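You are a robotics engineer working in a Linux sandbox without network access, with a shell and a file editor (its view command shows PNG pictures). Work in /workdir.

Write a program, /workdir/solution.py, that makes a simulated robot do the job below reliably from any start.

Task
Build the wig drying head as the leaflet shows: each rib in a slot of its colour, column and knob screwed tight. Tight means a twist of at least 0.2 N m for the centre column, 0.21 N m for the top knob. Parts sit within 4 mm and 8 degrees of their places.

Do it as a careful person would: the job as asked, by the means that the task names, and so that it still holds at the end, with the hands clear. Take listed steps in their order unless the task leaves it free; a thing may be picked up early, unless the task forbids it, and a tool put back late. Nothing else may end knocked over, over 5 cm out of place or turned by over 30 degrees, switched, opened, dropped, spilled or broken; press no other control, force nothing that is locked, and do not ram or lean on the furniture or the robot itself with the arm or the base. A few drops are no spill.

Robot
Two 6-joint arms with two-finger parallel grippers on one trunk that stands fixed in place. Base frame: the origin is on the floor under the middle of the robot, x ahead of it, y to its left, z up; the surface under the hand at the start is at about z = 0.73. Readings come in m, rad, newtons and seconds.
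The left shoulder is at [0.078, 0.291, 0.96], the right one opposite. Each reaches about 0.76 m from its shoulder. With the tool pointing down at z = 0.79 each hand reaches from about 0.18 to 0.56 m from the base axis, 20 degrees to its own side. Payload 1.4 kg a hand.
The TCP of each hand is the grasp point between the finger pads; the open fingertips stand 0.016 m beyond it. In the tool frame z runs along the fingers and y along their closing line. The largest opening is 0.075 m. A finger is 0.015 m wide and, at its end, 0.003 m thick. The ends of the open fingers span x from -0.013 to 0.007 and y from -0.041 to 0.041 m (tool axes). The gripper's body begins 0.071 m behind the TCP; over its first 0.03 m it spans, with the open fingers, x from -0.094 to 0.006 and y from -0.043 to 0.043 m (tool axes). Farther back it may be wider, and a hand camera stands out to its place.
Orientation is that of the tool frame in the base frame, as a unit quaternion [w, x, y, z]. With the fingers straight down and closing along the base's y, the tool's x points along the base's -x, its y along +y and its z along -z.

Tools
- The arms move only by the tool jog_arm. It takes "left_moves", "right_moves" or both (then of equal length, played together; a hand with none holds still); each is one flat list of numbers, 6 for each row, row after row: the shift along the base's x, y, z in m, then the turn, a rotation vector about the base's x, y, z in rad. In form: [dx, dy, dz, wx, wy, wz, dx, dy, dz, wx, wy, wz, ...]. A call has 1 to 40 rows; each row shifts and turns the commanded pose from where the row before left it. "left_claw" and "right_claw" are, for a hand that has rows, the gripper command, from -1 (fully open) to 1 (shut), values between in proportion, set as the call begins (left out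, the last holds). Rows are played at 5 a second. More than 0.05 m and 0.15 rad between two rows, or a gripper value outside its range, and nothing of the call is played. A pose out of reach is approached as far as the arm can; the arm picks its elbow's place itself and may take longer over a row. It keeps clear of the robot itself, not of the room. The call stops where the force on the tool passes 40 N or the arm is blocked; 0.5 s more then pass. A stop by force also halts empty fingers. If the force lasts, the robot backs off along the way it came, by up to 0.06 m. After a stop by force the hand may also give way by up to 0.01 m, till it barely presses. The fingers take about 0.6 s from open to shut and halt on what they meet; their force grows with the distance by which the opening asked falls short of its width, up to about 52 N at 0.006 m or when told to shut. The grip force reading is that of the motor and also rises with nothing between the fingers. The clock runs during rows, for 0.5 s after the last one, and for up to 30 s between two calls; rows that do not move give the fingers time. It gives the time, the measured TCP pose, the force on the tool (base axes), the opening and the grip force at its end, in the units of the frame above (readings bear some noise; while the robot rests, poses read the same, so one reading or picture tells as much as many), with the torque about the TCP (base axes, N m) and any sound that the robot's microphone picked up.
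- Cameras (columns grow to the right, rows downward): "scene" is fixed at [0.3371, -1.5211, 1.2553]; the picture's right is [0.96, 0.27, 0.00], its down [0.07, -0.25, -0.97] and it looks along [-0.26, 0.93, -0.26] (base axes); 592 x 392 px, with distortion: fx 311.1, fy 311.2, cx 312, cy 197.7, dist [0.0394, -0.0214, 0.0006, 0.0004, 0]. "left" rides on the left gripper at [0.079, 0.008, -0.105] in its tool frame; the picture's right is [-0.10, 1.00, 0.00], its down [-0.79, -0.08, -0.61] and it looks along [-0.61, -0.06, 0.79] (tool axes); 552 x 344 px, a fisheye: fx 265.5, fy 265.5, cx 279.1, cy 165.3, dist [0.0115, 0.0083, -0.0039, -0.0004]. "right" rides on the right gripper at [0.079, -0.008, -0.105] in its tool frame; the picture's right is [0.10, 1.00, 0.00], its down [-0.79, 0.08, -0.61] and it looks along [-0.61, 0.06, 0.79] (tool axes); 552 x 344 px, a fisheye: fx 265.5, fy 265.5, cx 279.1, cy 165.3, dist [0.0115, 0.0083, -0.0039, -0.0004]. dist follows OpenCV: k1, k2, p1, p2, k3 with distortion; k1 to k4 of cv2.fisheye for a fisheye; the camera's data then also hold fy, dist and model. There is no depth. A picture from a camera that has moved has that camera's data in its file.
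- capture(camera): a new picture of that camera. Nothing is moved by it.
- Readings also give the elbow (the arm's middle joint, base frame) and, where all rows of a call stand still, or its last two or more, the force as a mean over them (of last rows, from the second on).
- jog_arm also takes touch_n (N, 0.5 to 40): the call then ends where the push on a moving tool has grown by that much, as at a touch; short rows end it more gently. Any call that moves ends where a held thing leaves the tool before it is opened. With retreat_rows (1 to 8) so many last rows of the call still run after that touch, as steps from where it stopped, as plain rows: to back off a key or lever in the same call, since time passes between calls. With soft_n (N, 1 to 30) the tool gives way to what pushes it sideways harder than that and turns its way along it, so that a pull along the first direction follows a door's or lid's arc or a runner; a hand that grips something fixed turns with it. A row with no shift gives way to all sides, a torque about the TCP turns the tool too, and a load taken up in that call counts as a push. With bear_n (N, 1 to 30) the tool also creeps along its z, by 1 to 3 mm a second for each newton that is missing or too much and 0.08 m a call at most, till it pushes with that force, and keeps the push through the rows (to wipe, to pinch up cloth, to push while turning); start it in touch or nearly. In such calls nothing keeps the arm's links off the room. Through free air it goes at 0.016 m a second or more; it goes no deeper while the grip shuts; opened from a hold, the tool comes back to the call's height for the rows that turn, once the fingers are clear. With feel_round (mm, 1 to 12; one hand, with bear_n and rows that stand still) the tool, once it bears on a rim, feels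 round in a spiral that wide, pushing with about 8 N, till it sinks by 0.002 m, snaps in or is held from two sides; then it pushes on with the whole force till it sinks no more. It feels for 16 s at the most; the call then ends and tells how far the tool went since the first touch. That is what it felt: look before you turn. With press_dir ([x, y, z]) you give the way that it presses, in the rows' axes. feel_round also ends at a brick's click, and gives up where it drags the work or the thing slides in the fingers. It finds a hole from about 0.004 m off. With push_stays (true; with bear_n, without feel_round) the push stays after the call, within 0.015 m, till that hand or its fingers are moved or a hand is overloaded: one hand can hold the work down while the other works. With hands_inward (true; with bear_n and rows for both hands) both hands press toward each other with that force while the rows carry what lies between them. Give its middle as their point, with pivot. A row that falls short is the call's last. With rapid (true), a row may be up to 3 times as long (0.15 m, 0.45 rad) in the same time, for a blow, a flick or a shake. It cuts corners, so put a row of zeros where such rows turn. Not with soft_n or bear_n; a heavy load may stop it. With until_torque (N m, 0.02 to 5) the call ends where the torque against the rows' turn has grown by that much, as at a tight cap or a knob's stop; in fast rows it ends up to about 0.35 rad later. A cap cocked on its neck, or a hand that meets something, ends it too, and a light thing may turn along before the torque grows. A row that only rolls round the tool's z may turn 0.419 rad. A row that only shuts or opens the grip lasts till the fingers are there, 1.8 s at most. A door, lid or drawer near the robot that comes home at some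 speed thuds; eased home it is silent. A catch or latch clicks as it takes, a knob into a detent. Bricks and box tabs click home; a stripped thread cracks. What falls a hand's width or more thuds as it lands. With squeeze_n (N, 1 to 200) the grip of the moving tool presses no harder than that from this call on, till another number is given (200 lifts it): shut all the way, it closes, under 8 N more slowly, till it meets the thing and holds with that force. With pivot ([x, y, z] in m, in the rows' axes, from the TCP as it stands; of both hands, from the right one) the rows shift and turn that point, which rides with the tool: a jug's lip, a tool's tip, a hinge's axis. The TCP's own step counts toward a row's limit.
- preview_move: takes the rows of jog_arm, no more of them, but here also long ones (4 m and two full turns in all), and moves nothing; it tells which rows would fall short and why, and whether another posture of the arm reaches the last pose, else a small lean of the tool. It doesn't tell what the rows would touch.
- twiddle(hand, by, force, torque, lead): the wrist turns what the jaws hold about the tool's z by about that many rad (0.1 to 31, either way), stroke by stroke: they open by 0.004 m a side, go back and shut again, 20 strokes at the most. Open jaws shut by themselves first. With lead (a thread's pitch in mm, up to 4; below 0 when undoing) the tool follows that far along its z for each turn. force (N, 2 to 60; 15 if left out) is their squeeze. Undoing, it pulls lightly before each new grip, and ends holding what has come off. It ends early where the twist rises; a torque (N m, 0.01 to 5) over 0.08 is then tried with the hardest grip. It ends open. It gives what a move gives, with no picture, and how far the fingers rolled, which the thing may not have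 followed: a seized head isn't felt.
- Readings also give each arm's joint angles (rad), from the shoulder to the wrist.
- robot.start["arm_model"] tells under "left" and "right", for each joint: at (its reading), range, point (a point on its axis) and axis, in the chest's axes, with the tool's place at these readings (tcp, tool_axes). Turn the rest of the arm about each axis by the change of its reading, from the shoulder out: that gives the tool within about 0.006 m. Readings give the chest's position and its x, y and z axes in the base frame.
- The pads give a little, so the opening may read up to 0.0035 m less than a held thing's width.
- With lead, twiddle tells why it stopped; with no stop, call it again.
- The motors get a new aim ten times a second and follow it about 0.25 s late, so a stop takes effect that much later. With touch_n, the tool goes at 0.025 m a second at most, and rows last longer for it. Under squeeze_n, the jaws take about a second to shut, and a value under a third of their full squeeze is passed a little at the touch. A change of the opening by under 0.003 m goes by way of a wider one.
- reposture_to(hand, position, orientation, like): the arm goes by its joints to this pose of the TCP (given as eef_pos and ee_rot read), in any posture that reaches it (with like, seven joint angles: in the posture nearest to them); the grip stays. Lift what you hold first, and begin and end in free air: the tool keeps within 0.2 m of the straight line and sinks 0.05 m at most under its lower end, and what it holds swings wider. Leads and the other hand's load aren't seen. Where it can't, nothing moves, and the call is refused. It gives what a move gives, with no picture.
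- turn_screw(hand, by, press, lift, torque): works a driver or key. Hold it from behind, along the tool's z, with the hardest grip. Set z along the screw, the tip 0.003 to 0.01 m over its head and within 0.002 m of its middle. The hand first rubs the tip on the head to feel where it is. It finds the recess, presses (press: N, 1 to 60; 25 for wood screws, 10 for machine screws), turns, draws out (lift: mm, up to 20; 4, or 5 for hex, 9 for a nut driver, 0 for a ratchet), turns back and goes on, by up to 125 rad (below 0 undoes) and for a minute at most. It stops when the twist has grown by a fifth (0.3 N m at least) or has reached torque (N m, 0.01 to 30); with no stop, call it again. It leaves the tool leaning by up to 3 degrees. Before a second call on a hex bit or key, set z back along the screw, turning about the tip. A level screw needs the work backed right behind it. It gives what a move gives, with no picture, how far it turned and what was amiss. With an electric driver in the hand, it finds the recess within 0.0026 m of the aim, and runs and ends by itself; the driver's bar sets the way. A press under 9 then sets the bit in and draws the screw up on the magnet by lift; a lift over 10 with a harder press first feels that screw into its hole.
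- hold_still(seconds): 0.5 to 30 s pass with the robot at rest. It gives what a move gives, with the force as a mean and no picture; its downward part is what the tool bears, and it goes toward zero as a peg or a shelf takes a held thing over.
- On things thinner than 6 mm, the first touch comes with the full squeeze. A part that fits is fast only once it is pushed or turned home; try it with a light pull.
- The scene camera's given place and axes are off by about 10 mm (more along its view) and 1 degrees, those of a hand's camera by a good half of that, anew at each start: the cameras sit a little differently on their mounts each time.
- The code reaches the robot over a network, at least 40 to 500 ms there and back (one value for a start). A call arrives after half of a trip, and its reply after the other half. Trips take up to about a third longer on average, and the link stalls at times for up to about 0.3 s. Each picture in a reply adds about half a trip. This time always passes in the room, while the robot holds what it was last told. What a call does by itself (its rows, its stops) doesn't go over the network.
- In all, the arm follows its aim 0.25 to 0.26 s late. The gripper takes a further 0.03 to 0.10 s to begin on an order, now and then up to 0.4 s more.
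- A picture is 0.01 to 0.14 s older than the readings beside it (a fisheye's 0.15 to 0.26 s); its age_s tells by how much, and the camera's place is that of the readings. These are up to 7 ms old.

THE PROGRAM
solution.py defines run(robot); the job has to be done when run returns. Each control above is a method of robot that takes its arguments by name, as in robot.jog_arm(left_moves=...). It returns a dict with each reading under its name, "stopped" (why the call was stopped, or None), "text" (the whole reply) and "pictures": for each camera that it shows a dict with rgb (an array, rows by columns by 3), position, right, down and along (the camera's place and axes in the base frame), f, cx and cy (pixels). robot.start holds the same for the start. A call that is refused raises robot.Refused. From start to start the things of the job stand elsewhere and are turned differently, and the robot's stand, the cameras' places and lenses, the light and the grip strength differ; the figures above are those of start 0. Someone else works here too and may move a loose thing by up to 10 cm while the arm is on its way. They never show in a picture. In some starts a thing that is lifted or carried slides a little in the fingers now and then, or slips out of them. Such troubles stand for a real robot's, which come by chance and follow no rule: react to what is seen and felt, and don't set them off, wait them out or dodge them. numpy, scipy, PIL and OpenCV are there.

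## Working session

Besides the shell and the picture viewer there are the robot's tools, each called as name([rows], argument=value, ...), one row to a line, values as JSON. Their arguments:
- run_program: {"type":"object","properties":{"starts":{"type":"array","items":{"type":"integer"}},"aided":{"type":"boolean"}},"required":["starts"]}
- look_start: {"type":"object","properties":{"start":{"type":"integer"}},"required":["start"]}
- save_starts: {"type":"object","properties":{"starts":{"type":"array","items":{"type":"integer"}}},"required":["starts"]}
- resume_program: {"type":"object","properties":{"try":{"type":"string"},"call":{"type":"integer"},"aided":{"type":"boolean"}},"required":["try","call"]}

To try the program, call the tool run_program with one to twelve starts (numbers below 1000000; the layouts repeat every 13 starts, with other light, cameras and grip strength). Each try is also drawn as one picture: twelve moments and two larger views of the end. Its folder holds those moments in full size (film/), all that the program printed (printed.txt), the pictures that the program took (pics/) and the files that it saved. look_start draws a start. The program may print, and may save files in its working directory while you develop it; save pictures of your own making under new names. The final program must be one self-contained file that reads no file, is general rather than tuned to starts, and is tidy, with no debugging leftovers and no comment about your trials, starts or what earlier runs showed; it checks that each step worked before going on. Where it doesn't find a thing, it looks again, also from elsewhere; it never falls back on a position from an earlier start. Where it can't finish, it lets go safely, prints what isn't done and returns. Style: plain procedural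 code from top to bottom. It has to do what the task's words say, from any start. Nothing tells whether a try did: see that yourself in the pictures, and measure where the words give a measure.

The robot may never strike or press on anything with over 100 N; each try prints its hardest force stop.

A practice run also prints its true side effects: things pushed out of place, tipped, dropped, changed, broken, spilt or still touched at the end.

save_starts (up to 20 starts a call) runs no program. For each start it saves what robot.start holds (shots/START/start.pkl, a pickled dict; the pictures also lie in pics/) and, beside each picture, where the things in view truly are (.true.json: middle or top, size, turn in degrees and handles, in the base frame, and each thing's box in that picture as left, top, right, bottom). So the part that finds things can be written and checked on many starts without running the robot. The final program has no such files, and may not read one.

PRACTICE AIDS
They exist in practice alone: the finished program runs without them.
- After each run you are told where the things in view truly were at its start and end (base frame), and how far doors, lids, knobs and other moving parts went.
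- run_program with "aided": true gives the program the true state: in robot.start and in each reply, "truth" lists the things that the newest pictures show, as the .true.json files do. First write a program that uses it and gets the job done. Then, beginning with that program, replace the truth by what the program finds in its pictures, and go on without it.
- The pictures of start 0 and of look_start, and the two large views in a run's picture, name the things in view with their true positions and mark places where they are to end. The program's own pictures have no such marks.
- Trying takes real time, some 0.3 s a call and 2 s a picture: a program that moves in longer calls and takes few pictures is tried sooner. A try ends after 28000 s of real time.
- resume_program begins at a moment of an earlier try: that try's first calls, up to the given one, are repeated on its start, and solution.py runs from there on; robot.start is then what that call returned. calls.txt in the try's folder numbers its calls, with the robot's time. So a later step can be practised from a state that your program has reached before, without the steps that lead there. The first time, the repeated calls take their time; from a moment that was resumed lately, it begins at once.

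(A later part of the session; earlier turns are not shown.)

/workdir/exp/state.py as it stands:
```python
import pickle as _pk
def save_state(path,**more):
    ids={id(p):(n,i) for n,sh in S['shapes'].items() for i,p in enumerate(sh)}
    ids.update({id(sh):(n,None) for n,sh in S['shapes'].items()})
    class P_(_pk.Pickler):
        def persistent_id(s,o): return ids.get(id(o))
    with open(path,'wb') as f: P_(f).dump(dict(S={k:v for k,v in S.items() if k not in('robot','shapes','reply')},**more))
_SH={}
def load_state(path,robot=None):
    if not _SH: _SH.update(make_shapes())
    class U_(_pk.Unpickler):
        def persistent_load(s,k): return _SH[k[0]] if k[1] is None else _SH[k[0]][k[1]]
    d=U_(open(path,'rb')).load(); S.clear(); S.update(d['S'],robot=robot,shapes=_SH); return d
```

```bash
cd /workdir && sed -n 1,340p src/f_*.py
```

```text
# ---------------------------------------------------------------- choosing how to hold a part

PINCH = level(z=-.009)  # from the point that the fingertips close on to the tool
ROUND = {"dish": (8, 33), "sleeve": (22, 32), "hub": (16, 35.6), "column": (78, 24.7), "crown": (1.5, 67.6),
         "knob": (3.5, 30)}  # the height down to which the fingertips reach on a part and its width there, in mm
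SPINS = range(0, 360, 15)
HAND_OVER = 1.2  # the cost of changing hands, on the scale of the costs of cramped poses
# For each part: what it goes onto, the height of its seat there, the heights above the seat at which it first
# touches, at which it is free and at which it comes to rest by itself, and the height of its own mouth, in mm.
Mount = namedtuple("Mount", "base seat touch free rest mouth")
MOUNTS = {"dish": Mount("foot", 15.9, 82.4, 96, 0, 0), "sleeve": Mount("foot", 33.9, 64.4, 78, 0, 0),
          "hub": Mount("foot", 74, 24.3, 38, 0, 0), "column": Mount("foot", 99.9, 12.1, 12.1, 5.2, 0),
          "crown": Mount("column", 97, 18, 25, 0, 7), "knob": Mount("column", 110.8, 11.2, 11.2, 8, 0),
          **dict.fromkeys(BULGE, Mount("hub", 0, 12, 12, 0, 0))}


def round_grip(floor, spin, pitch):
    height = floor - put(pointing([0, 0, 0], 0, pitch), [(-4.5, 0, 7.5), (9.5, 0, 7.5)])[:, 2].min()
    return pointing([0, 0, height * MM], spin, pitch)


def width_of(name):
    return (ROUND[name][1] if name in ROUND else 5) * MM


def grips(name):
    """Ways to hold a part: tool poses in its own axes, the width between the fingers, and a cost for each."""
    if name in ROUND:
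        floor, ways = ROUND[name][0], []
        for pitch in (-45, -37, -30, -20, -10, 0, 10, 20, 30, 35, 40, 44, 48, 60, 75, 90):
            ways += [(round_grip(floor, spin, pitch), abs(pitch) / 150) for spin in SPINS]
    else:
        profile, ways = rib_profile(name), []
        for outer, inner in RIB_SPANS:
            x, z = (profile[outer] + profile[inner]) / 2 * MM
            ways += [(pointing([x, 0, z], heading, pitch) @ level(z=.004), z * 4 + abs(pitch) / 300)
                     for heading in (0, 180) for pitch in range(-20, 101, 10)]
    return np.array([way[0] for way in ways]) @ PINCH, width_of(name), np.array([way[1] for way in ways])


def opening_for(width):
    return min(OPEN, width + .016)


def drawn_back(T, length=.045):
    return T @ level(z=-length)


def standing_cost(hand, poses, opening, aim, least=.0012):
    """A cost for each stack of poses that the hand is to pass through, the first being at the thing aimed for."""
    Q, room = joints_for(hand, poses)
    Q, room = Q.reshape(len(poses), -1, 6), room.reshape(len(poses), -1).min(1)
    cost = np.where(room > .04, .06 / np.maximum(room, .04), np.inf)
    for k in range(Q.shape[1]):
        good = np.flatnonzero(cost < np.inf)
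        if len(good):
            gaps = clearance(hand, Q[good, k], opening, np.zeros((0, 3)), skip=aim, fine=k == 0)
            cost[good] += np.where((gaps > [.0005, least, 0]).all(1), (.003 / (gaps[:, 1:] + .002)).sum(1), np.inf)
    return cost


def pick_cost(hand, thing, G, width):
    T = pose(thing) @ G
    return standing_cost(hand, np.stack([T, drawn_back(T), shifted(T, UP * .022)], 1), opening_for(width), [])


def place_cost(hand, thing, seats, G, width):
    """The cost of mounting a part, for each grip and each of its seats."""
    how = MOUNTS[thing["name"]]
    T = (pose(the(how.base)) @ shifted(np.array(seats), UP * how.rest * MM)[None] @ G[:, None]).reshape(-1, 4, 4)
    poses = np.stack([T, drawn_back(T, .035), shifted(T, UP * (how.free - how.rest + 15) * MM)], 1)
    least = .004 if thing["name"] in BULGE and len(G) > 1 else .0012
    return standing_cost(hand, poses, min(OPEN, width + .008), [thing], least).reshape(len(G), -1)


def apart(held, G, width):
    """How near the two grippers come if one holds a part by the grip held and the other takes it by each of G."""
    points = gripper_skin(round(opening_for(width) / MM), False)
    points = np.vstack([points, [(.1, 0, -.11), (.08, 0, -.085), (0, 0, -.2)]])
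    tree = cKDTree(np.vstack([put(held, points), put(drawn_back(held), points)]))
    return np.minimum(*(tree.query(put(T, points), distance_upper_bound=.05)[0].min(1) for T in (G, drawn_back(G))))


def meeting(giver, thing, held, grip):
    """A pose of the giving hand at which a part can change hands with room in all joints; None if there is none."""
    taker, dice, width = OTHER[giver], S["dice"], width_of(thing["name"])
    side = 1 if giver == "left" else -1
    low, high = np.array([.33, -.15, .98, -130, 0, -110]), np.array([.52, .15, 1.14, 30, 120, 110])

    def rated(spots):
        T = np.array([pointing(s[:3], s[3] * side, s[4]) @ level(yaw=s[5]) for s in spots])
        U = T @ inv(held) @ grip
        room = np.minimum(joints_for(giver, T)[1], joints_for(taker, U)[1]).clip(max=.5)
        return room - np.maximum(outward(T), outward(U)).clip(min=1) + 1, T, U

    spots = dice.uniform(low, high, (700, 6))
    for spread in (.12, .06):
        best = spots[np.argsort(-rated(spots)[0])[:12]]
        spots = np.clip(np.vstack([best, np.repeat(best, 15, 0) + dice.normal(0, spread, (180, 6)) * (high - low)]), low, high)
    room, T, U = rated(spots)
    for k in np.argsort(-room)[:20]:
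        (QT, giving), (QU, taking) = (joints_for(hand, [V, drawn_back(V)]) for hand, V in ((giver, T[k]), (taker, U[k])))
        if min(*giving, *taking) > .12:
            gaps = [clearance(giver, QT, load=put(inv(held), thing["shape"][0]["corners"])), clearance(taker, QU, opening_for(width))]
            if (np.vstack(gaps) > [.04, .03, .015]).all():
                if clearance(taker, QU, opening_for(width), skip=[thing], rival=QT[0])[:, 2].min() > .002:
                    return T[k]
    return None


def alike(G, grip):
    return norm(gap(G, grip) * [1, 1, 1, .03, .03, .03], axis=-1) < .014


def variety(G, cost, count=14):
    """The cheapest grips, leaving out those that are much like a cheaper one."""
    chosen = []
    for k in np.argsort(cost)[:np.sum(cost < np.inf)]:
        if not any(alike(G[other], G[k]) for other in chosen):
            chosen.append(k)
    return chosen[:count]


def keeper_of(thing):
    return next((hand for hand in HANDS if thing["parent"] is S["tool"][hand]), None)


def shunned(thing, hand, G):
    """A cost for grips that are much like those with which the hand has failed on this part."""
    return sum(.6 * alike(G, grip) for failed, grip in thing["failed"] if failed == hand)


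def choose(thing, seats):
    """Plans the hands and grips that take a part to a seat, or nearer to one: one (hand, grip) or two in turn."""
    name, keeper = thing["name"], keeper_of(thing)
    G, width, liking = grips(name)
    if keeper:
        now = [level(yaw=spin) @ inv(thing["place"]) for spin in (SPINS if name in ROUND else [0])]
        picks = {hand: np.full(len(G) + len(now), np.inf) for hand in HANDS}
        picks[keeper][len(G)] = 0
        G, liking = np.concatenate([G, now]), np.r_[liking, np.zeros(len(now))]
    else:
        picks = {hand: pick_cost(hand, thing, G, width) + liking / 2 + shunned(thing, hand, G) for hand in HANDS}
    places = {hand: place_cost(hand, thing, seats, G, width) + liking[:, None] for hand in HANDS}
    if name in ROUND and name != "hub":  # a round part may end turned any way
        places = {hand: np.repeat(cost.reshape(-1, len(SPINS)).min(1), len(SPINS))[:, None]
                  for hand, cost in places.items()}
    ease = 0
    if name in BULGE:  # seats that the other ribs can't be taken to in one hand are filled first
        others = [t for t in named(name) if t is not thing and not t["seated"]]
        direct = [(pick_cost(hand, t, G, width)[:, None] + places[hand]).min(0) for t in others for hand in HANDS]
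        ease = HAND_OVER + 2 - np.min(direct + [np.full(len(seats), HAND_OVER + 2)], 0)
    places = {hand: cost + ease + np.reshape(shunned(thing, hand, G), (-1, 1)) for hand, cost in places.items()}
    plans = []
    for hand in HANDS:
        total = picks[hand][:, None] + places[hand]
        grip, seat = np.unravel_index(np.argmin(total), total.shape)
        plans.append((total.min(), seat, [(hand, grip)]))
        then = places[OTHER[hand]]
        takes = np.flatnonzero(then.min(1) < np.inf)
        if picks[hand].min() + then.min() + HAND_OVER < plans[-1][0]:
            for first in variety(G, picks[hand]):
                rooms = apart(G[first], G[takes], width).clip(max=.05)
                plans += [(picks[hand][first] + then[k].min() + HAND_OVER + .04 / room - .8, np.argmin(then[k]),
                           [(hand, first), (OTHER[hand], k)]) for k, room in zip(takes, rooms) if room > .027]
    for cost, seat, steps in sorted(plans)[:30]:
        steps = [(hand, G[k]) for hand, k in steps]
        if cost < np.inf and (len(steps) == 1 or meeting(steps[0][0], thing, steps[0][1], steps[1][1]) is not None):
            return steps, seats[seat]
    for hand in HANDS:  # else the other hand holds the part for a while, so that it can be gripped anew
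        wanted = G[places[hand].min(1) < np.inf]
        for first in variety(G, picks[hand], 3) if len(wanted) else ():
            for grip in S["dice"].permutation(G[apart(G[first], G, width) > .03])[:12]:
                if apart(grip, wanted, width).max() > .03 and meeting(hand, thing, G[first], grip) is not None:
                    return [(hand, G[first]), (OTHER[hand], grip)], None
    raise Trouble(f"no way to take the {name} to its place")


# ---------------------------------------------------------------- taking and letting go

def seen(thing, *views):
    """Tells whether any of the views bears out a thing, with all that it carries."""
    known = any(thing is t for t in S["things"])
    return known and max(backing(view["edges"], thing) or 0 for view in views) > .4


def root_of(thing):
    return thing if thing["parent"] is S["table"] else root_of(thing["parent"])


def close_in(hand, thing, grip, width):
    """Brings the open fingers round a part by sight and shuts them."""
    tool, offered = S["tool"][hand], keeper_of(thing)
    planned = pose(thing) @ grip
    travel(hand, reachable(hand, drawn_back(planned))[0], opening_for(width), shoo=not offered)
    for length in (.02, 0):
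        there = seen(thing, look(hand))
        if offered:
            check_hold(offered)
        if not there or norm(gap(planned, pose(thing) @ grip)[:3]) > .015:
            back_off(hand, .045 - length)
            if not offered and not there:
                lose(root_of(thing))
            raise Trouble(f"the {thing['name']} is not where it was")
        home_in(hand, drawn_back(pose(thing) @ grip, length), .35, near=.002 + length / 4)
    set_fingers(hand, 0)
    if abs(S["arm"][hand]["opening"] + .001 - width) > .0035:
        set_fingers(hand, opening_for(width))
        back_off(hand, .045)
        raise Trouble(f"the fingers did not close on the {thing['name']}")
    place = inv(pose(tool)) @ pose(thing)
    place[1, 3] = inv(grip)[1, 3]
    attach(thing, tool, place, 1.2, 1.2, play=(5, 7))
    S["held"][hand] = thing
    S["arm"][hand]["width"] = width


def relax(hand):
    """Takes the push off the hand, so that it stays where it is when it lets go."""
    arm = S["arm"][hand]
    rows = rows_between(hand, [arm["aim"], arm["q"]], 1)
    arm.update(aim=arm["q"], goal=arm["q"], lead=np.zeros(6))
    play(hand, rows)


def let_go(hand, extra=.012):
    S["held"][hand] = None
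    set_fingers(hand, min(OPEN, S["arm"][hand]["opening"] + extra))
    back_off(hand)


def holds(hand):
    return abs(S["arm"][hand]["opening"] + .001 - S["arm"][hand]["width"]) < .0035


def check_hold(hand):
    if not holds(hand):
        raise Trouble(f"the {S['held'][hand]['name']} has slipped from the fingers")


def pick(hand, thing, grip):
    make_room(hand, reachable(hand, [pose(thing) @ grip, drawn_back(pose(thing) @ grip)]))
    close_in(hand, thing, grip, width_of(thing["name"]))
    relax(hand)
    glide(hand, [shifted(pose(S["tool"][hand]), UP * .024)], .25)
    check_hold(hand)


def hand_over(giver, thing, grip):
    taker = OTHER[giver]
    place = meeting(giver, thing, inv(thing["place"]), grip)
    if place is None:
        raise Trouble("no place to change hands")
    readings = reachable(giver, place)
    make_room(giver, readings)
    travel(giver, readings[0])
    check_hold(giver)
    close_in(taker, thing, grip, width_of(thing["name"]))
    relax(taker)
    let_go(giver, .016)
    check_hold(taker)


# ---------------------------------------------------------------- mounting
# Ways into a seat, in its axes. A row holds the height above the first touch and the offset in x and y (mm), the tilt
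# toward x and y and the yaw (degrees), and the push along x, along y and downward (N). The part comes down tilted
# and set off, so that its low side dips in; that side is drawn against its stop, and then the part is set upright.

ROUND_WAY = [(-1, 2, 0, 7.5, 0, 16, 0, 0, 0), (-1, 2, 0, 7.5, 0, 16, 0, 0, 2),
             (-2, -2.5, 0, 7.5, 0, 6, -2.5, 0, 2.3), (-6, -1, 0, 0, 0, 0, -.7, 0, 3)]
HUB_WAY = [(14, 2.5, 0, 7, 0, 0, 0, 0, 0), (14, 2.5, 0, 7, 0, 0, 0, 0, 1.5),  # over the stud, then over the post
           (11, -2, 0, 7, 0, 0, -1.6, 0, 1.5), (6, 0, 2.5, 2, 6, 0, 0, 0, 0), (-1, .5, 2.5, 2, 6, 0, 0, 0, 1.5),
           (-2, -1, -2, 2, 6, 2.5, -.6, -1.7, 2), (-4, 0, -1, 1, 3, -2.5, 0, -1, 2.5), (-7, 0, 0, 0, 0, 1, 0, 0, 2.5)]
RIB_WAY = [(0, -2.5, -3.5, 5, 6, 0, 0, 0, 0), (0, -2.5, -3.5, 5, 6, 0, 0, 0, 2.5), (-1, -2.5, 2, 5, 6, 0, 0, 2, 2.3),
           (-1, 2, .5, 5, 4, 2, 3.5, .5, 2), (-3, 1, 0, 2, 1, -2, 2.5, .3, 2.5), (-7, 0, 0, 0, 0, 0, 0, 0, 3)]


def watch(observer, thing, readings):
    """Brings the free hand's camera to where it best tells how the held part stands to its base."""
    worker, base = OTHER[observer], the(MOUNTS[thing["name"]].base)
    nodes = [t for t in S["things"] if rides_on(t, the("foot"))] + [thing]

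    def unsure(q):
        with imagining({worker: readings[0], observer: q}):
            S["P"] = expected.copy()
            P = foresee(observer, nodes)
            mouth = pose(thing)[:3, 3]
            twist = twist_of(thing) - twist_of(base)
            A = np.vstack([twist[:3] + cross(twist[3:].T, mouth).T, twist[3:] * .02])
            spread = np.diag(A @ P @ A.T) @ [1, 1, .3, 1, 1, thing["name"] not in ROUND or thing["name"] == "hub"]
        return np.sqrt(spread) + .03 * MM * np.abs(q - S["arm"][observer]["q"]).max()

    with imagining({worker: readings[0]}):
        for node in (thing, *S["tool"].values()):
            doubt(node, 2, .8, add=True)
        expected, focus = foresee(worker, nodes), pose(thing)[:3, 3] + UP * .015
    travel_to_any(observer, sorted(viewpoints(observer, focus, .19, .3, readings), key=unsure), OPEN, shoo=False)


def over_seat(thing, seat, height, x=0, y=0, tilt_x=0, tilt_y=0, yaw=0):
    """The tool pose that holds a part so many mm above and beside its seat, tilted toward x and y by degrees."""
    how = MOUNTS[thing["name"]]
    T = turned(level(yaw=yaw), np.radians([-tilt_y, tilt_x, 0]), UP * how.mouth * MM)
    return pose(the(how.base)) @ seat @ shifted(T, np.array([x, y, height]) * MM) @ inv(thing["place"])


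def standing(thing, seat):
    """Where a part's mouth is, in mm from its seat, and by how many degrees the part leans there."""
    how = MOUNTS[thing["name"]]
    T = inv(pose(the(how.base)) @ seat) @ pose(thing)
    return put(T, UP * how.mouth * MM) / MM - UP * how.mouth, np.degrees(np.arccos(min(1, T[2, 2])))


def sight(hand, thing):
    """Looks with both cameras at the held part and at the head."""
    check_hold(hand)
    foot = the("foot")
    views = [look(OTHER[hand]), look(hand)]
    if not seen(foot, *views):
        lose(foot)
        raise Trouble("the foot is not where it was")
    if not seen(thing, *views):
        raise Trouble(f"the {thing['name']} is not seen in the fingers")


def ways_in(hand, thing, seat):
    """The mirrored or turned forms of a part's way into its seat that the hand has room for, the easiest first."""
    name = thing["name"]
    how, opening = MOUNTS[name], S["arm"][hand]["opening"]
    if name in BULGE:
        way, forms = RIB_WAY, [np.diag([1, y]) for y in (1, -1)]
    elif name == "hub":
        way, forms = HUB_WAY, [np.diag([x, y]) for x in (1, -1) for y in (1, -1)]
    else:
        way, forms = ROUND_WAY, [level(yaw=yaw)[:2, :2] for yaw in range(0, 360, 90)]
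    way = np.vstack([np.r_[how.free - how.touch + 7, way[0][1:]], way]) + how.touch * np.eye(9)[0]
    for share in (1, .6, .3):  # of the tilts; less of them where there is no room
        ways = np.array([way @ block_diag(1, form, form * share, share, form, 1) for form in forms])
```

```bash
cd /workdir && sed -n 340,660p src/f_*.py; cat src/g_*.py
```

```text
        ways = np.array([way @ block_diag(1, form, form * share, share, form, 1) for form in forms])
        poses = np.array([[over_seat(thing, seat, *row[:6]) for row in way[::-1]] for way in ways])
        cost = standing_cost(hand, poses, opening, [thing], least=.0005)
        if name in BULGE:  # a rib's top leans away from its neighbours if it can
            edges, seated = thing["shape"][0]["edges"], [t for t in S["things"] if t["seated"]]
            top = put(poses[:, -2] @ thing["place"], edges[edges[:, 2] > .05, :3])
            cost += .01 / (gaps_to_things(top, np.zeros(top.shape[1]), seated) + .002)
        if cost.min() < np.inf:
            return ways[np.argsort(cost)][:np.sum(cost < np.inf)]
    raise Trouble(f"no room to start the {name}")


def sweep(hand, thing, seat, way):
    """Readings that the hand passes through: just over a seat, high over it, in it, drawn back and on a way in."""
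    how = MOUNTS[thing["name"]]
    poses = [over_seat(thing, seat, height) for height in (how.touch + 6, how.free + 15, how.rest)]
    poses += [drawn_back(poses[2], .035)] + [over_seat(thing, seat, *row[:6]) for row in way[[2, -4, -3]]]
    return reachable(hand, poses)


def follow(hand, thing, seat, way, speed):
    axes = (pose(the(MOUNTS[thing["name"]].base)) @ seat)[:3, :3]
    Q = reachable(hand, [over_seat(thing, seat, *row[:6]) for row in way])
    drive(hand, Q, speed, push=(way[:, 6:] * [1, 1, -1]) @ axes.T, halts=True)


def sits(thing, seat):
    off, lean = standing(thing, seat)
    return norm(off[:2]) < 3.5 and abs(off[2] - MOUNTS[thing["name"]].rest) < 3 and lean < 5


def push_home(hand, thing, seat):
    """Slides a part that has started down its seat, and rocks it if it sticks. Tells whether it has arrived."""
    how, stuck = MOUNTS[thing["name"]], 0
    height = standing(thing, seat)[0][2]
    while stuck < 3 and height < how.touch - 1 - stuck:
        goal = max(how.rest - 2, height - (10 if stuck or height > how.touch - 6 else 100))
        if stuck:
            way = [(goal, 0, 0, x * stuck, y * stuck, 2 * x * y * stuck, 0, 0, 4 + stuck)
                   for x, y in ((1, 1), (-1, 1), (-1, -1), (1, -1), (0, 0))]
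            follow(hand, thing, seat, np.array(way), .15)
        else:
            glide(hand, [over_seat(thing, seat, goal)], .25, push=-3 * UP)
        check_hold(hand)
        if standing(thing, seat)[0][2] < how.rest + 3:
            look(OTHER[hand])
            if sits(thing, seat):
                return True
        height, before = standing(thing, seat)[0][2], height
        stuck += height > before - 3
    return False


def caught(hand):
    """Tells by a light pull whether the held part has caught its thread."""
    low = pose(S["tool"][hand])
    glide(hand, [shifted(low, UP * .01)], .2)
    return pose(S["tool"][hand])[2, 3] - low[2, 3] < .0045


def lift_out(hand, thing, seat):
    relax(hand)
    rise = MOUNTS[thing["name"]].free + 6 - standing(thing, seat)[0][2]
    glide(hand, [shifted(pose(S["tool"][hand]), UP * np.clip(rise, 1, 110) * MM)], .3)


def thread_in(hand, thing, seat):
    """Brings the held part into its seat; after a miss it comes from another side, and then aims a little off."""
    ways = ways_in(hand, thing, seat)
    for attempt in range(6):
        way = ways[attempt % len(ways)].copy()
        readings = sweep(hand, thing, seat, way)
        if attempt == 3 or crowded(hand, readings, .022):
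            watch(OTHER[hand], thing, readings)
        way[:, [1, 2, 5]] += S["dice"].normal(0, [1, 1, 1.5]) * (attempt > 1)
        home_in(hand, over_seat(thing, seat, *way[0, :6]), near=.003)
        sight(hand, thing)
        try:
            follow(hand, thing, seat, way, .12)
            arrived = push_home(hand, thing, seat)
            if caught(hand) if MOUNTS[thing["name"]].rest else arrived:
                return
        except Trouble as trouble:
            print(trouble)
            check_hold(hand)
        lift_out(hand, thing, seat)
    if thing["name"] == "hub":
        the("foot")["read"] = False  # the post may be turned otherwise than it looked
    raise Trouble(f"the {thing['name']} does not go in")


def check_seat(eye, thing, seat):
    """Makes sure by sight that a part which has been let go sits in its seat."""
    points = put(pose(thing), thing["shape"][0]["edges"][::4, :3]) + UP * MM
    views = [look(eye)]
    while len(views) < 3 and not (seen(thing, views[-1]) and sits(thing, seat)):
        doubt(thing, 1.5, 2, add=True)
        views.append(look_at(eye, points, .22, .32, TABLE + .12, [view["eye"][:3, 3] for view in views]))
    if not seen(thing, *views):
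        write_off(thing)
    if not seen(thing, *views) or not sits(thing, seat):
        raise Trouble(f"the {thing['name']} does not sit in its place")
    attach(thing, thing["parent"], shifted(seat, UP * MOUNTS[thing["name"]].rest * MM), .4, 1, play=(.3, 1))
    thing["seated"] = True


def mount(hand, thing, seat):
    name = thing["name"]
    how = MOUNTS[name]
    seats = [seat @ level(yaw=spin) for spin in SPINS] if name in ROUND and name != "hub" else [seat]
    cost = place_cost(hand, thing, seats, inv(thing["place"])[None], width_of(name))[0]
    if cost.min() == np.inf:
        raise Trouble(f"the {name} cannot be mounted as it is held")
    seat = seats[np.argmin(cost)]
    readings = sweep(hand, thing, seat, ways_in(hand, thing, seat)[0])
    make_room(hand, readings)
    travel(hand, readings[1])
    check_hold(hand)
    watch(OTHER[hand], thing, readings)
    sight(hand, thing)
    thread_in(hand, thing, seat)
    relax(hand)
    attach(thing, the(how.base), shifted(seat, UP * how.rest * MM), 1, 1.5, play=(2, 3))
    let_go(hand)
    check_seat(OTHER[hand], thing, seat)


def free_seats(name):
    if name not in BULGE:
        return [level(z=MOUNTS[name].seat * MM, yaw=yaw) for yaw in ((0, 180) if name == "hub" else (0,))]
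    seats = [level(yaw=45 * k) @ level(SLOT_RADIUS) for k, colour in enumerate(SLOT_COLOURS) if colour == name]
    return [T for T in seats if not any(t["seated"] and norm((t["place"] - T)[:2, 3]) < .015 for t in named(name))]


def install(thing):
    """Takes a part from where it is, be that in a hand, to its seat."""
    plan, seat = choose(thing, free_seats(thing["name"]))
    step = plan[0]
    try:
        if not keeper_of(thing):
            pick(step[0], thing, step[1])
        step = plan[-1]
        if len(plan) > 1:
            hand_over(plan[0][0], thing, step[1])
        if seat is None:
            raise Trouble(f"the {thing['name']} has to change hands once more")
        mount(step[0], thing, seat)
    except Trouble:
        thing["failed"].append(step)
        raise


# ---------------------------------------------------------------- screwing

THREAD_PITCH = 1.25  # mm
STROKE_STEP = 8  # degrees
IDLE = .08  # N m that the wrist reads while it turns a loose part
TIGHT = .31  # N m beyond the idle reading: half as much again as is asked for
MOST = .42  # N m beyond the idle reading: still too little to turn the foot along


def turning_poses(thing, spins, pitch):
    T = pose(thing)
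    floor = {"column": 70, "knob": 4}[thing["name"]]
    return np.array([level(*T[:3, 3]) @ round_grip(floor, spin, pitch) @ PINCH for spin in spins])


def longest_stroke(thing, opening):
    """The hand, headings and pitch that turn a part clockwise the farthest in one go."""
    spins, strokes = np.arange(360, -360, -STROKE_STEP), []
    for hand in HANDS:
        for pitch in (0, 7, 14, 21, 30):
            T = turning_poses(thing, spins, pitch)
            Q = joints_for(hand, T)[0]
            good = np.flatnonzero(standing_cost(hand, np.stack([T, shifted(T, UP * .005)], 1), opening, []) < np.inf)
            breaks = (np.diff(good) > 1) | (np.abs(np.diff(Q[good], axis=0)).max(1, initial=0) > .3)
            run = max(np.split(good, np.flatnonzero(breaks) + 1), key=len)[:28]
            strokes.append((len(run) - pitch / 3, hand, spins[run], pitch))
    _, hand, spins, pitch = max(strokes, key=lambda stroke: stroke[0])
    if len(spins) < 8:
        raise Trouble(f"no room to turn the {thing['name']}")
    return hand, spins, pitch


def twist_up(hand, Q):
    """Turns the gripped part along the readings Q, in steps too short to overdo it. Gives the twist reached."""
    arm, turn, twists = S["arm"][hand], 0, [0, 0]
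    offset = arm["aim"] - Q[0]
    with suppress(Trouble):
        while np.mean(twists[-2:]) < TIGHT and turn < len(Q) - 1 and len(twists) < 40:
            turn += max(MOST - twists[-1], .03) / SPRING[5] / np.radians(STROKE_STEP)
            aim = offset + [np.interp(turn, range(len(Q)), q) for q in Q.T]
            rows, arm["aim"] = rows_between(hand, [arm["aim"], aim], 1), aim
            play(hand, rows)
            twists.append(S["reply"][hand + "_torque"][2] - IDLE)
    return np.mean(twists[-2:])


def run_down(hand, Q, width):
    """Spins a part along the readings Q with a light grip, which slips before it could harm. Tells if it ran freely."""
    try:
        drive(hand, Q, len(Q) / 16 + .3, 0, wait=6, squeeze_n=.54 / width, until_torque=.12)
    except Trouble:
        return False
    return S["reply"][hand + "_torque"][2] - IDLE < .12


def screw_home(thing):
    """Turns a part down its stud, stroke by stroke, and then twists it tight."""
    name = thing["name"]
    width = width_of(name)
    opening = width + .022
    hand, spins, pitch = longest_stroke(thing, opening)
    arm, seat = S["arm"][hand], free_seats(name)[0]
    whole = reachable(hand, turning_poses(thing, spins, pitch))
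    middle = np.clip(np.argmin(np.abs(whole[:, 5])), 3, len(spins) - 4)
    make_room(hand, whole)
    start = turning_poses(thing, spins[:1], pitch)[0]
    travel(hand, reachable(hand, drawn_back(start, .035))[0], opening)
    if not seen(the("foot"), look(hand)):
        lose(the("foot"))
        raise Trouble("the foot is not where it was")
    home_in(hand, turning_poses(thing, spins[:1], pitch)[0], near=.003)
    look(hand)
    try:
        free, twist = True, 0
        for _ in range(int(2 * MOUNTS[name].rest / THREAD_PITCH * 360 / np.ptp(spins)) + 8):
            Q = reachable(hand, turning_poses(thing, spins, pitch))
            now, first = np.argmin(norm(Q - arm["q"], axis=1)), 0 if free else middle - 3
            drive(hand, Q[np.linspace(now, first, abs(now - first) + 1).round().astype(int)], 2)
            learn(hand, .5)
            if free:
                free = run_down(hand, Q, width)
                down = min(THREAD_PITCH * np.ptp(spins) / 360 * free, standing(thing, seat)[0][2])
                thing["place"] = shifted(thing["place"], -UP * down * MM)
            else:
                drive(hand, Q[first:first + 1])
                set_fingers(hand, 0)
                twist = twist_up(hand, Q[first:middle + 4])
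                free = twist < .1
            gripped = abs(arm["opening"] - width) < .004
            set_fingers(hand, opening, squeeze_n=200)
            if not gripped:
                raise Trouble(f"the fingers have missed the {name}")
            if twist >= TIGHT:
                print(f"the {name} is tight: {twist:.2f} N m")
                return
        raise Trouble(f"the {name} does not get tight")
    finally:
        back_off(hand)
        doubt(the("foot"), [1.5, 1.5, 0], [0, 0, 3], add=True)
        doubt(thing, [0, 0, 2], 0, add=True)
        look(hand)


# ---------------------------------------------------------------- bringing the foot within reach of both hands

WORKPLACE = np.array([.315, .035])
FOOT_WEIGHT = 13  # newtons


def workplace(foot):
    """The spot near WORKPLACE that the foot and its dish are best carried to, past all else on the table."""
    others = [t for t in S["things"] if not rides_on(t, foot)]
    rim = skin(S["shapes"]["dish"][0]["corners"], .015) + UP * .012

    def cost(spot):
        centres = np.linspace(pose(foot)[:3, 3], np.r_[spot, TABLE], 12)[2:, None] + rim
        room = gaps_to_things(centres, np.zeros(len(rim)), others).min()
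        return norm(spot - WORKPLACE) + 5 * max(0, .012 - room) + max(0, off_table(spot[None], .07)[0] - .15)

    return min((WORKPLACE + [x, y] for x in np.arange(0, .11, .02) for y in np.arange(-.06, .07, .02)), key=cost)


def bring_foot():
    """Carries the foot, just clear of the table, to where both hands reach over the finished head."""
    foot = the("foot")
    here, spot = pose(foot), workplace(foot)
    if norm(here[:2, 3] - spot) < .015:
        return
    bearing = np.degrees(np.arctan2(*(spot - S["arm"]["left"]["base"][:2])[::-1]))
    goal = level(*spot, TABLE, yaw_of(here) + (bearing - yaw_of(here)) % 45 - 22.5)
    headings, pitches = (v.ravel() for v in np.meshgrid(range(0, 360, 90), range(0, 51, 5)))
    G = np.array([pointing([0, 0, .075], heading, pitch) @ PINCH for heading, pitch in zip(headings, pitches)])
    costs = {}
    for hand in HANDS:
        costs[hand] = standing_cost(hand, np.stack([here @ G, drawn_back(here @ G)], 1), .03, []) + pitches / 60
        costs[hand] += standing_cost(hand, np.stack([goal @ G, drawn_back(goal @ G)], 1), .03, [foot])
    hand = min(HANDS, key=lambda h: costs[h].min())
    if costs[hand].min() == np.inf:
        raise Trouble("no way to carry the foot")
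    best = np.argmin(costs[hand])
    make_room(hand, reachable(hand, [here @ G[best], goal @ G[best]]))
    width = .009 if headings[best] % 180 else .014
    foot["read"] = False  # until the fingers bear out how the post is turned
    close_in(hand, foot, G[best], width)
    try:
        if S["arm"][hand]["opening"] > width + .001:
            raise Trouble("the post is not turned as it looked")
        askew = gap(pose(foot), pose(S["tool"][hand]) @ inv(G[best]))[5]
        foot.update(place=foot["place"] @ level(yaw=np.degrees(askew)), read=True)
        relax(hand)
        there = goal @ inv(foot["place"])
        glide(hand, [shifted(pose(S["tool"][hand]), UP * .012)], .2, push=UP * FOOT_WEIGHT)
        glide(hand, [shifted(there, UP * .012)], .3, push=UP * FOOT_WEIGHT)
        glide(hand, [there], .2)
        relax(hand)
    finally:
        T = pose(foot)
        attach(foot, S["table"], level(T[0, 3], T[1, 3], 0, yaw_of(T)), [4, 4, 0], [0, 0, 2])
        let_go(hand, .016)
    if not seen(foot, look(hand)):
        lose(foot)
    if norm(pose(the("foot"))[:2, 3] - spot) > .025:
        raise Trouble("the foot has not arrived")


# ---------------------------------------------------------------- the job

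STEPS = ["dish", "foot", "sleeve", "hub", "column", "screw column"] + ["rib"] * 8 + ["crown", "knob", "screw knob"]


def next_rib():
    """The rib that has left its holder already, or else the one that stands farthest from the shoulders."""
    ribs = [t for t in S["things"] if t["name"] in BULGE and not t["seated"]]
    if not ribs:
        raise Trouble("a rib is not to be found")
    return max(ribs, key=lambda t: (bool(keeper_of(t)), t["parent"].get("name") != "holder",
                                    min(norm((pose(t)[:3, 3] - arm["base"])[:2]) for arm in S["arm"].values())))


def do(step):
    find_all()
    if not the("foot")["read"] and not any(hub["seated"] for hub in named("hub")):
        inspect_post()
    if step == "foot":
        bring_foot()
    elif step.startswith("screw"):
        screw_home(the(step.split()[1]))
    else:
        install(next_rib() if step == "rib" else the(step))


def take_stock():
    """After a trouble: notes what has left the fingers, and clears the view if something is to be looked for."""
    for hand, thing in S["held"].items():
        if thing is not None and keeper_of(thing) != hand:
            let_go(hand, .016)
        elif thing is not None and holds(hand):
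            doubt(thing, 3, 5, add=True)
        elif thing is not None:
            S["held"][hand] = None
            write_off(thing)
    for hand, thing in S["held"].items():
        if thing is not None and S["missing"]:
            rest(hand)


def persist(step):
    """Tries a step again and again, whatever stands in its way. Tells whether it has been done."""
    for _ in range(8):
        try:
            do(step)
            return True
        except Exception as trouble:
            print(trouble)
        with suppress(Trouble):
            take_stock()
    return False


def put_down(hand):
    """Lowers what a hand holds onto a free spot of the table, upright if it can stand, and lets go of it there."""
    thing, load, opening = S["held"][hand], load_of(hand), S["arm"][hand]["opening"]
    grip = inv(thing["place"]) if thing["name"] in ROUND else pointing([0, 0, 0], 0, 0)
    T = np.array([level(x, y, 0, yaw) @ grip
                  for x, y, yaw in S["dice"].uniform([.2, -.4, -180], [.6, .5, 180], (800, 3))])
    lowest = put(T[0], np.vstack([load, gripper_skin(round(opening / MM), True)]))[:, 2].min()
    T = shifted(T, UP * (TABLE + .002 - lowest))
    room = gaps_to_things(put(T, load), np.zeros(len(load)), without(S["things"], thing))
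    cost = standing_cost(hand, np.stack([T, shifted(T, UP * .05)], 1), opening, [thing]) + .05 / (room + 1e-6)
    goal = T[np.argmin(cost + 50 * off_table(T[:, :3, 3], .1))]
    travel(hand, reachable(hand, shifted(goal, UP * .05))[0])
    glide(hand, [goal], .25, push=-UP)
    relax(hand)
    attach(thing, S["table"], inv(pose(S["table"])) @ pose(thing), 3, 3)
    let_go(hand, .03)


def misplaced():
    """Looks over the head from several sides; gives the names of the parts that show to be out of their places."""
    parts, views = [t for t in S["things"] if t["seated"]], []
    points = np.vstack([put(pose(t), t["shape"][0]["edges"][::20, :3]) for t in parts])
    for hand in HANDS:
        with suppress(Trouble):
            views.append(look_at(hand, points, .3, .4, avoid=[view["eye"][:3, 3] for view in views]))
    supports = [[e["support"] for view in views for e in view["edges"] if e["node"] is t] for t in parts]
    return [t["name"] for t, support in zip(parts, supports) if max(support, default=1) < .3]


def run(robot):
    wake(robot)
    survey()
    steps = list(STEPS)
    while steps and persist(steps[0]):
        steps.pop(0)
    for hand in HANDS:
        for _ in range(3):
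            if S["held"][hand] is not None:
                with suppress(Trouble):
                    put_down(hand)
    faults = [] if steps else misplaced()
    for hand in HANDS:
        with suppress(Trouble):
            rest(hand)
    if steps:
        print("not done:", ", ".join(steps))
    elif faults:
        print("not in place:", ", ".join(faults))
    else:
        print("the head is built")
```

```bash
cd /workdir && cat ed.py && cat p11.py && cat exp/tail.py && cat build.py
```

```text
def sub(path,a,b,n=1):
    path=path if '/' in path else [f for f in __import__('glob').glob('/workdir/src/%s_*.py'%path)][0]
    s=open(path).read(); assert s.count(a)>=1,(path,a); assert n==0 or s.count(a)==1,('many',path,a); open(path,'w').write(s.replace(a,b))
def redo(path,name,new):
    """replace a whole top-level def"""
    import re,glob
    path=glob.glob('/workdir/src/%s_*.py'%path)[0]; s=open(path).read()
    m=re.search(r'^def %s\(.*?(?=\n\n\n|\Z)'%name,s,re.S|re.M); assert m,name
    tail=s[m.end():]
    open(path,'w').write(s[:m.start()]+new.strip('\n')+(tail if tail else '\n') if new.strip() else s[:m.start()]+tail.lstrip('\n'))
exec(open("/workdir/dev.py").read())
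import glob
class Rb:
    def capture(s,camera): return {'pictures':{camera:s.pic}}
R=Rb(); ims=[]; _t=turn_by_marks
def turn_by_marks(v,h,lead):
    y=yaw_of(pose(h)); _t(v,h,lead)
    if abs(yaw_of(pose(h))-y)>1 and lead: print('  turned',d[-3:],f[-7:-4],round(yaw_of(pose(h))-y),h['seated'])
for s in (123,124,125,126,129,130):
    d='runs/035_start%d'%s; votes=0; fs=sorted(glob.glob(d+'/look_*.pkl')); t0=time.time()
    for i,f in enumerate(fs if s in (124,130) else fs[:20]):
        st=load_state(f,R); S['table_votes']=votes; R.pic=pickle.load(open(f.replace('look_','pic_'),'rb'))[0]; look(st['hand']); votes=S['table_votes']
        if i==17:
            print(s,workplace(the('foot')),off_table(np.array([WORKPLACE,[.36,-.27]]),.07),time.time()-t0)
            im=np.where(votes<0,0,np.where(votes>0,255,128)).reshape(30,-1)[::-1,::-1].astype('u1'); ims.append(cv2.resize(np.pad(im,1,constant_values=80),None,fx=6,fy=6,interpolation=0))
cv2.imwrite('v/a.png',np.vstack([np.hstack(ims[:3]),np.hstack(ims[3:])]))
import os, time, traceback
exec(open('/workdir/exp/state.py').read())
_src=open('/workdir/dev.py').read()
exec(_src[_src.index("NAMES="):_src.index("def truth_of")]+_src[_src.index("def draw("):_src.index("def tile(")])
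np.set_printoptions(precision=1, suppress=True, linewidth=200)
D=dict(n=0,truth=[],clock=0,step=0,pic=None,t0=time.process_time(),w0=time.time())
_log=open('log.txt','w')
import builtins
def log(*a): builtins.print('%4d %4.0f'%(D['n'],D['clock']),*a,file=_log,flush=True)
_print=builtins.print
def say(*a): log(*a); _print(D['n'],*a)
class Wrap:
    def __init__(s,r): s.r=r; s.start=r.start; s.Refused=r.Refused
    def __getattr__(s,name):
        def f(**k):
            D['n']+=1; r=getattr(s.r,name)(**k); D['clock']=r.get('clock',D['clock'])
            if name=='capture': D['pic']=r['pictures'][k['camera']]; D['truth']=r.get('truth',[])
            elif name=='preview_move':
                if 'fall short' in r['text']: log('PREVIEW',r['text'][r['text'].find('(row'):][:100])
            else:
                h=k.get('hand') or ('left' if 'left_moves' in k else 'right')
                log('   ',name,h[0],len(k.get(h+'_moves',[]))//6,np.array(r[h+'_eef_pos'])*1e3,'F',np.array(r[h+'_ft_force']),'op %.1f'%(r[h+'_opening']*1e3),'Tz %.2f g %.0f'%(r[h+'_torque'][2],r[h+'_finger_force']) if 'squeeze_n' in k or D.get('twist') else '',r['stopped'] or '',
                    ' | '.join(l for l in r['text'].split('\n') if l and not l.startswith(('left_','right_','clock','chest','truth')))[:400])
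            return r
        return f
def true_of(t):
    c=[u for u in D['truth'] if NAMES.get(u['name'])==t['name']]
    if not c: return None
    P=t['shape'][0]['corners'] if t['name']!='foot' and t['name']!='column' else np.vstack([p['corners'] for p in t['shape']])
    m=put(pose(t),(P.min(0)+P.max(0))/2); u=min(c,key=lambda u:norm(m-u['centre']))
    return (m-u['centre'])*1e3,u
_look=look
def look(hand):
    path='look_%03d.pkl'%(D['n']+1); save_state(path,hand=hand)
    before={id(t):pose(t) for t in S['things']}
    v=_look(hand); _pk.dump((D['pic'],D['truth']),open(path.replace('look','pic'),'wb'))
    cv2.imwrite('o_%03d.jpg'%D['n'],draw(D['pic']['rgb'],v,v['edges'] if len(S['things'])==len(before) and all(id(t) in before for t in S['things']) else None,2,'%d %s'%(D['n'],hand)))
    out=[]
    for e in v['edges']:
        t=e['node']; s='%s %d'%(t['name'][:4],e['support']*100)
        if t['name'] in BULGE and t['parent'].get('name')=='holder': s='%s%d'%(t['name'][:2],e['support']*10)
        elif 'shape' in t and true_of(t) and norm(true_of(t)[0])<300: s+=' e'+str(true_of(t)[0].round()).replace('.','')
        out.append(s)
    log('look',hand[0],'; '.join(out),*(['| missing']+[t['name'] for t in S['missing']] if S['missing'] else []))
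    return v
def traced(name,ck=False):
    f=globals()[name]
    def g(*a,**k):
        log('>',name,*[x['name'] if isinstance(x,dict) else x for x in a if isinstance(x,(str,dict,int))])
        if ck: save_state('ck_%03d.pkl'%D['n'],fn=name,args=a,step=D['step'],n=D['n'])
        return f(*a,**k)
    globals()[name]=g
for _n in ('install','mount','screw_home','hand_over','bring_foot','inspect_post','take_stock'):
    if _n in globals(): traced(_n,True)
for _n in ('pick','thread_in','push_home','lift_out','watch','rest','look_at','lose','write_off','check_seat','caught'):
    if _n in globals(): traced(_n)
_tw=twist_up
def twist_up(*a):
    D['twist']=1; r=_tw(*a); D['twist']=0; log('twist',r); return r
_st=standing
def standing(*a):
    r=_st(*a); m='standing %s lean %.1f'%r
    if D.get('last')!=m: log(m)
    D['last']=m; return r
_fo=follow
def follow(hand,thing,seat,way,speed):
    if CFG.get('SPLIT') and len(way)>3 and way[0,3]>2:
        k={5:4,7:4,9:4}[len(way)]
        for part in (way[:1],way[1:k-1],way[k-1:k],way[k:]):
            _fo(hand,thing,seat,part,speed); log('   want',part[-1,[1,2,0]],'is %s lean %.1f'%_st(thing,seat))
    else: _fo(hand,thing,seat,way,speed)
def print(*a):
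    say(*a)
    if a and isinstance(a[0],Exception): log(''.join(traceback.format_tb(a[0].__traceback__)[-3:]))
_tk=take_stock
def take_stock():
    _tk()
    for t in list(S['missing']):
        if t['name'] in BULGE and CFG.get('SKIP_RIBS'):
            S['missing']=without(S['missing'],t); c=t['area'][0]; D['skip']=1
            for h in HANDS:
                with suppress(Trouble): look_at(h,np.c_[c+S['dice'].uniform(-.11,.11,(80,2)),np.full(80,TABLE+.02)])
            say('DROPPED',t['name'],[u for u in D['truth'] if NAMES.get(u['name'])==t['name'] and u['tilt']>8])
CFG={}; exec(open('/workdir/exp/cfg.py').read(),globals(),CFG)
def run(robot):
    R=Wrap(robot); first=0
    if CFG.get('SPLIT')==.5: CFG['SPLIT']=int(robot.start['left_eef_pos'][0]*1e4)%2
    try:
        if CFG.get('LOAD'):
            d=load_state(CFG['LOAD'],R); D['n']=d['n']; first=D['step']=d['step']
            if 'resume' in CFG: CFG['resume'](d)
        else:
            wake(R); survey()
        for k in range(first,CFG.get('UNTIL',len(STEPS))):
            D['step']=k
            if STEPS[k]=='rib' and not [t for t in S['things']+S['missing'] if t['name'] in BULGE and not t['seated']]: continue
            if not persist(STEPS[k]) or (k==CFG.get('FAIL_AT')):
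                for h in HANDS:
                    if S['held'][h] is not None: put_down(h)
                raise RuntimeError('gave up at '+STEPS[k])
            log('done',k,STEPS[k],'clock %.0f cpu %.0f real %.0f'%(D['clock'],time.process_time()-D['t0'],time.time()-D['w0']))
            if time.time()-D['w0']>CFG.get('REAL',1e9): raise RuntimeError('dev time is up')
        say('misplaced',misplaced())
        for h in HANDS: rest(h)
        say('ALL DONE clock %.0f'%D['clock'])
    except Exception:
        log(traceback.format_exc()); say(traceback.format_exc()[-200:])
    save_state('end.pkl',n=D['n'],step=D['step'],fn='end')
import glob,sys
parts=sorted(glob.glob('/workdir/src/[a-y]_*.py'))
s=''.join(open(f).read() for f in parts)
for tail in sys.argv[1:]: s+='\n'+open(tail).read()
open('/workdir/solution.py','w').write(s)
compile(s,'solution.py','exec'); print(len(s.split('\n')),'lines')
```

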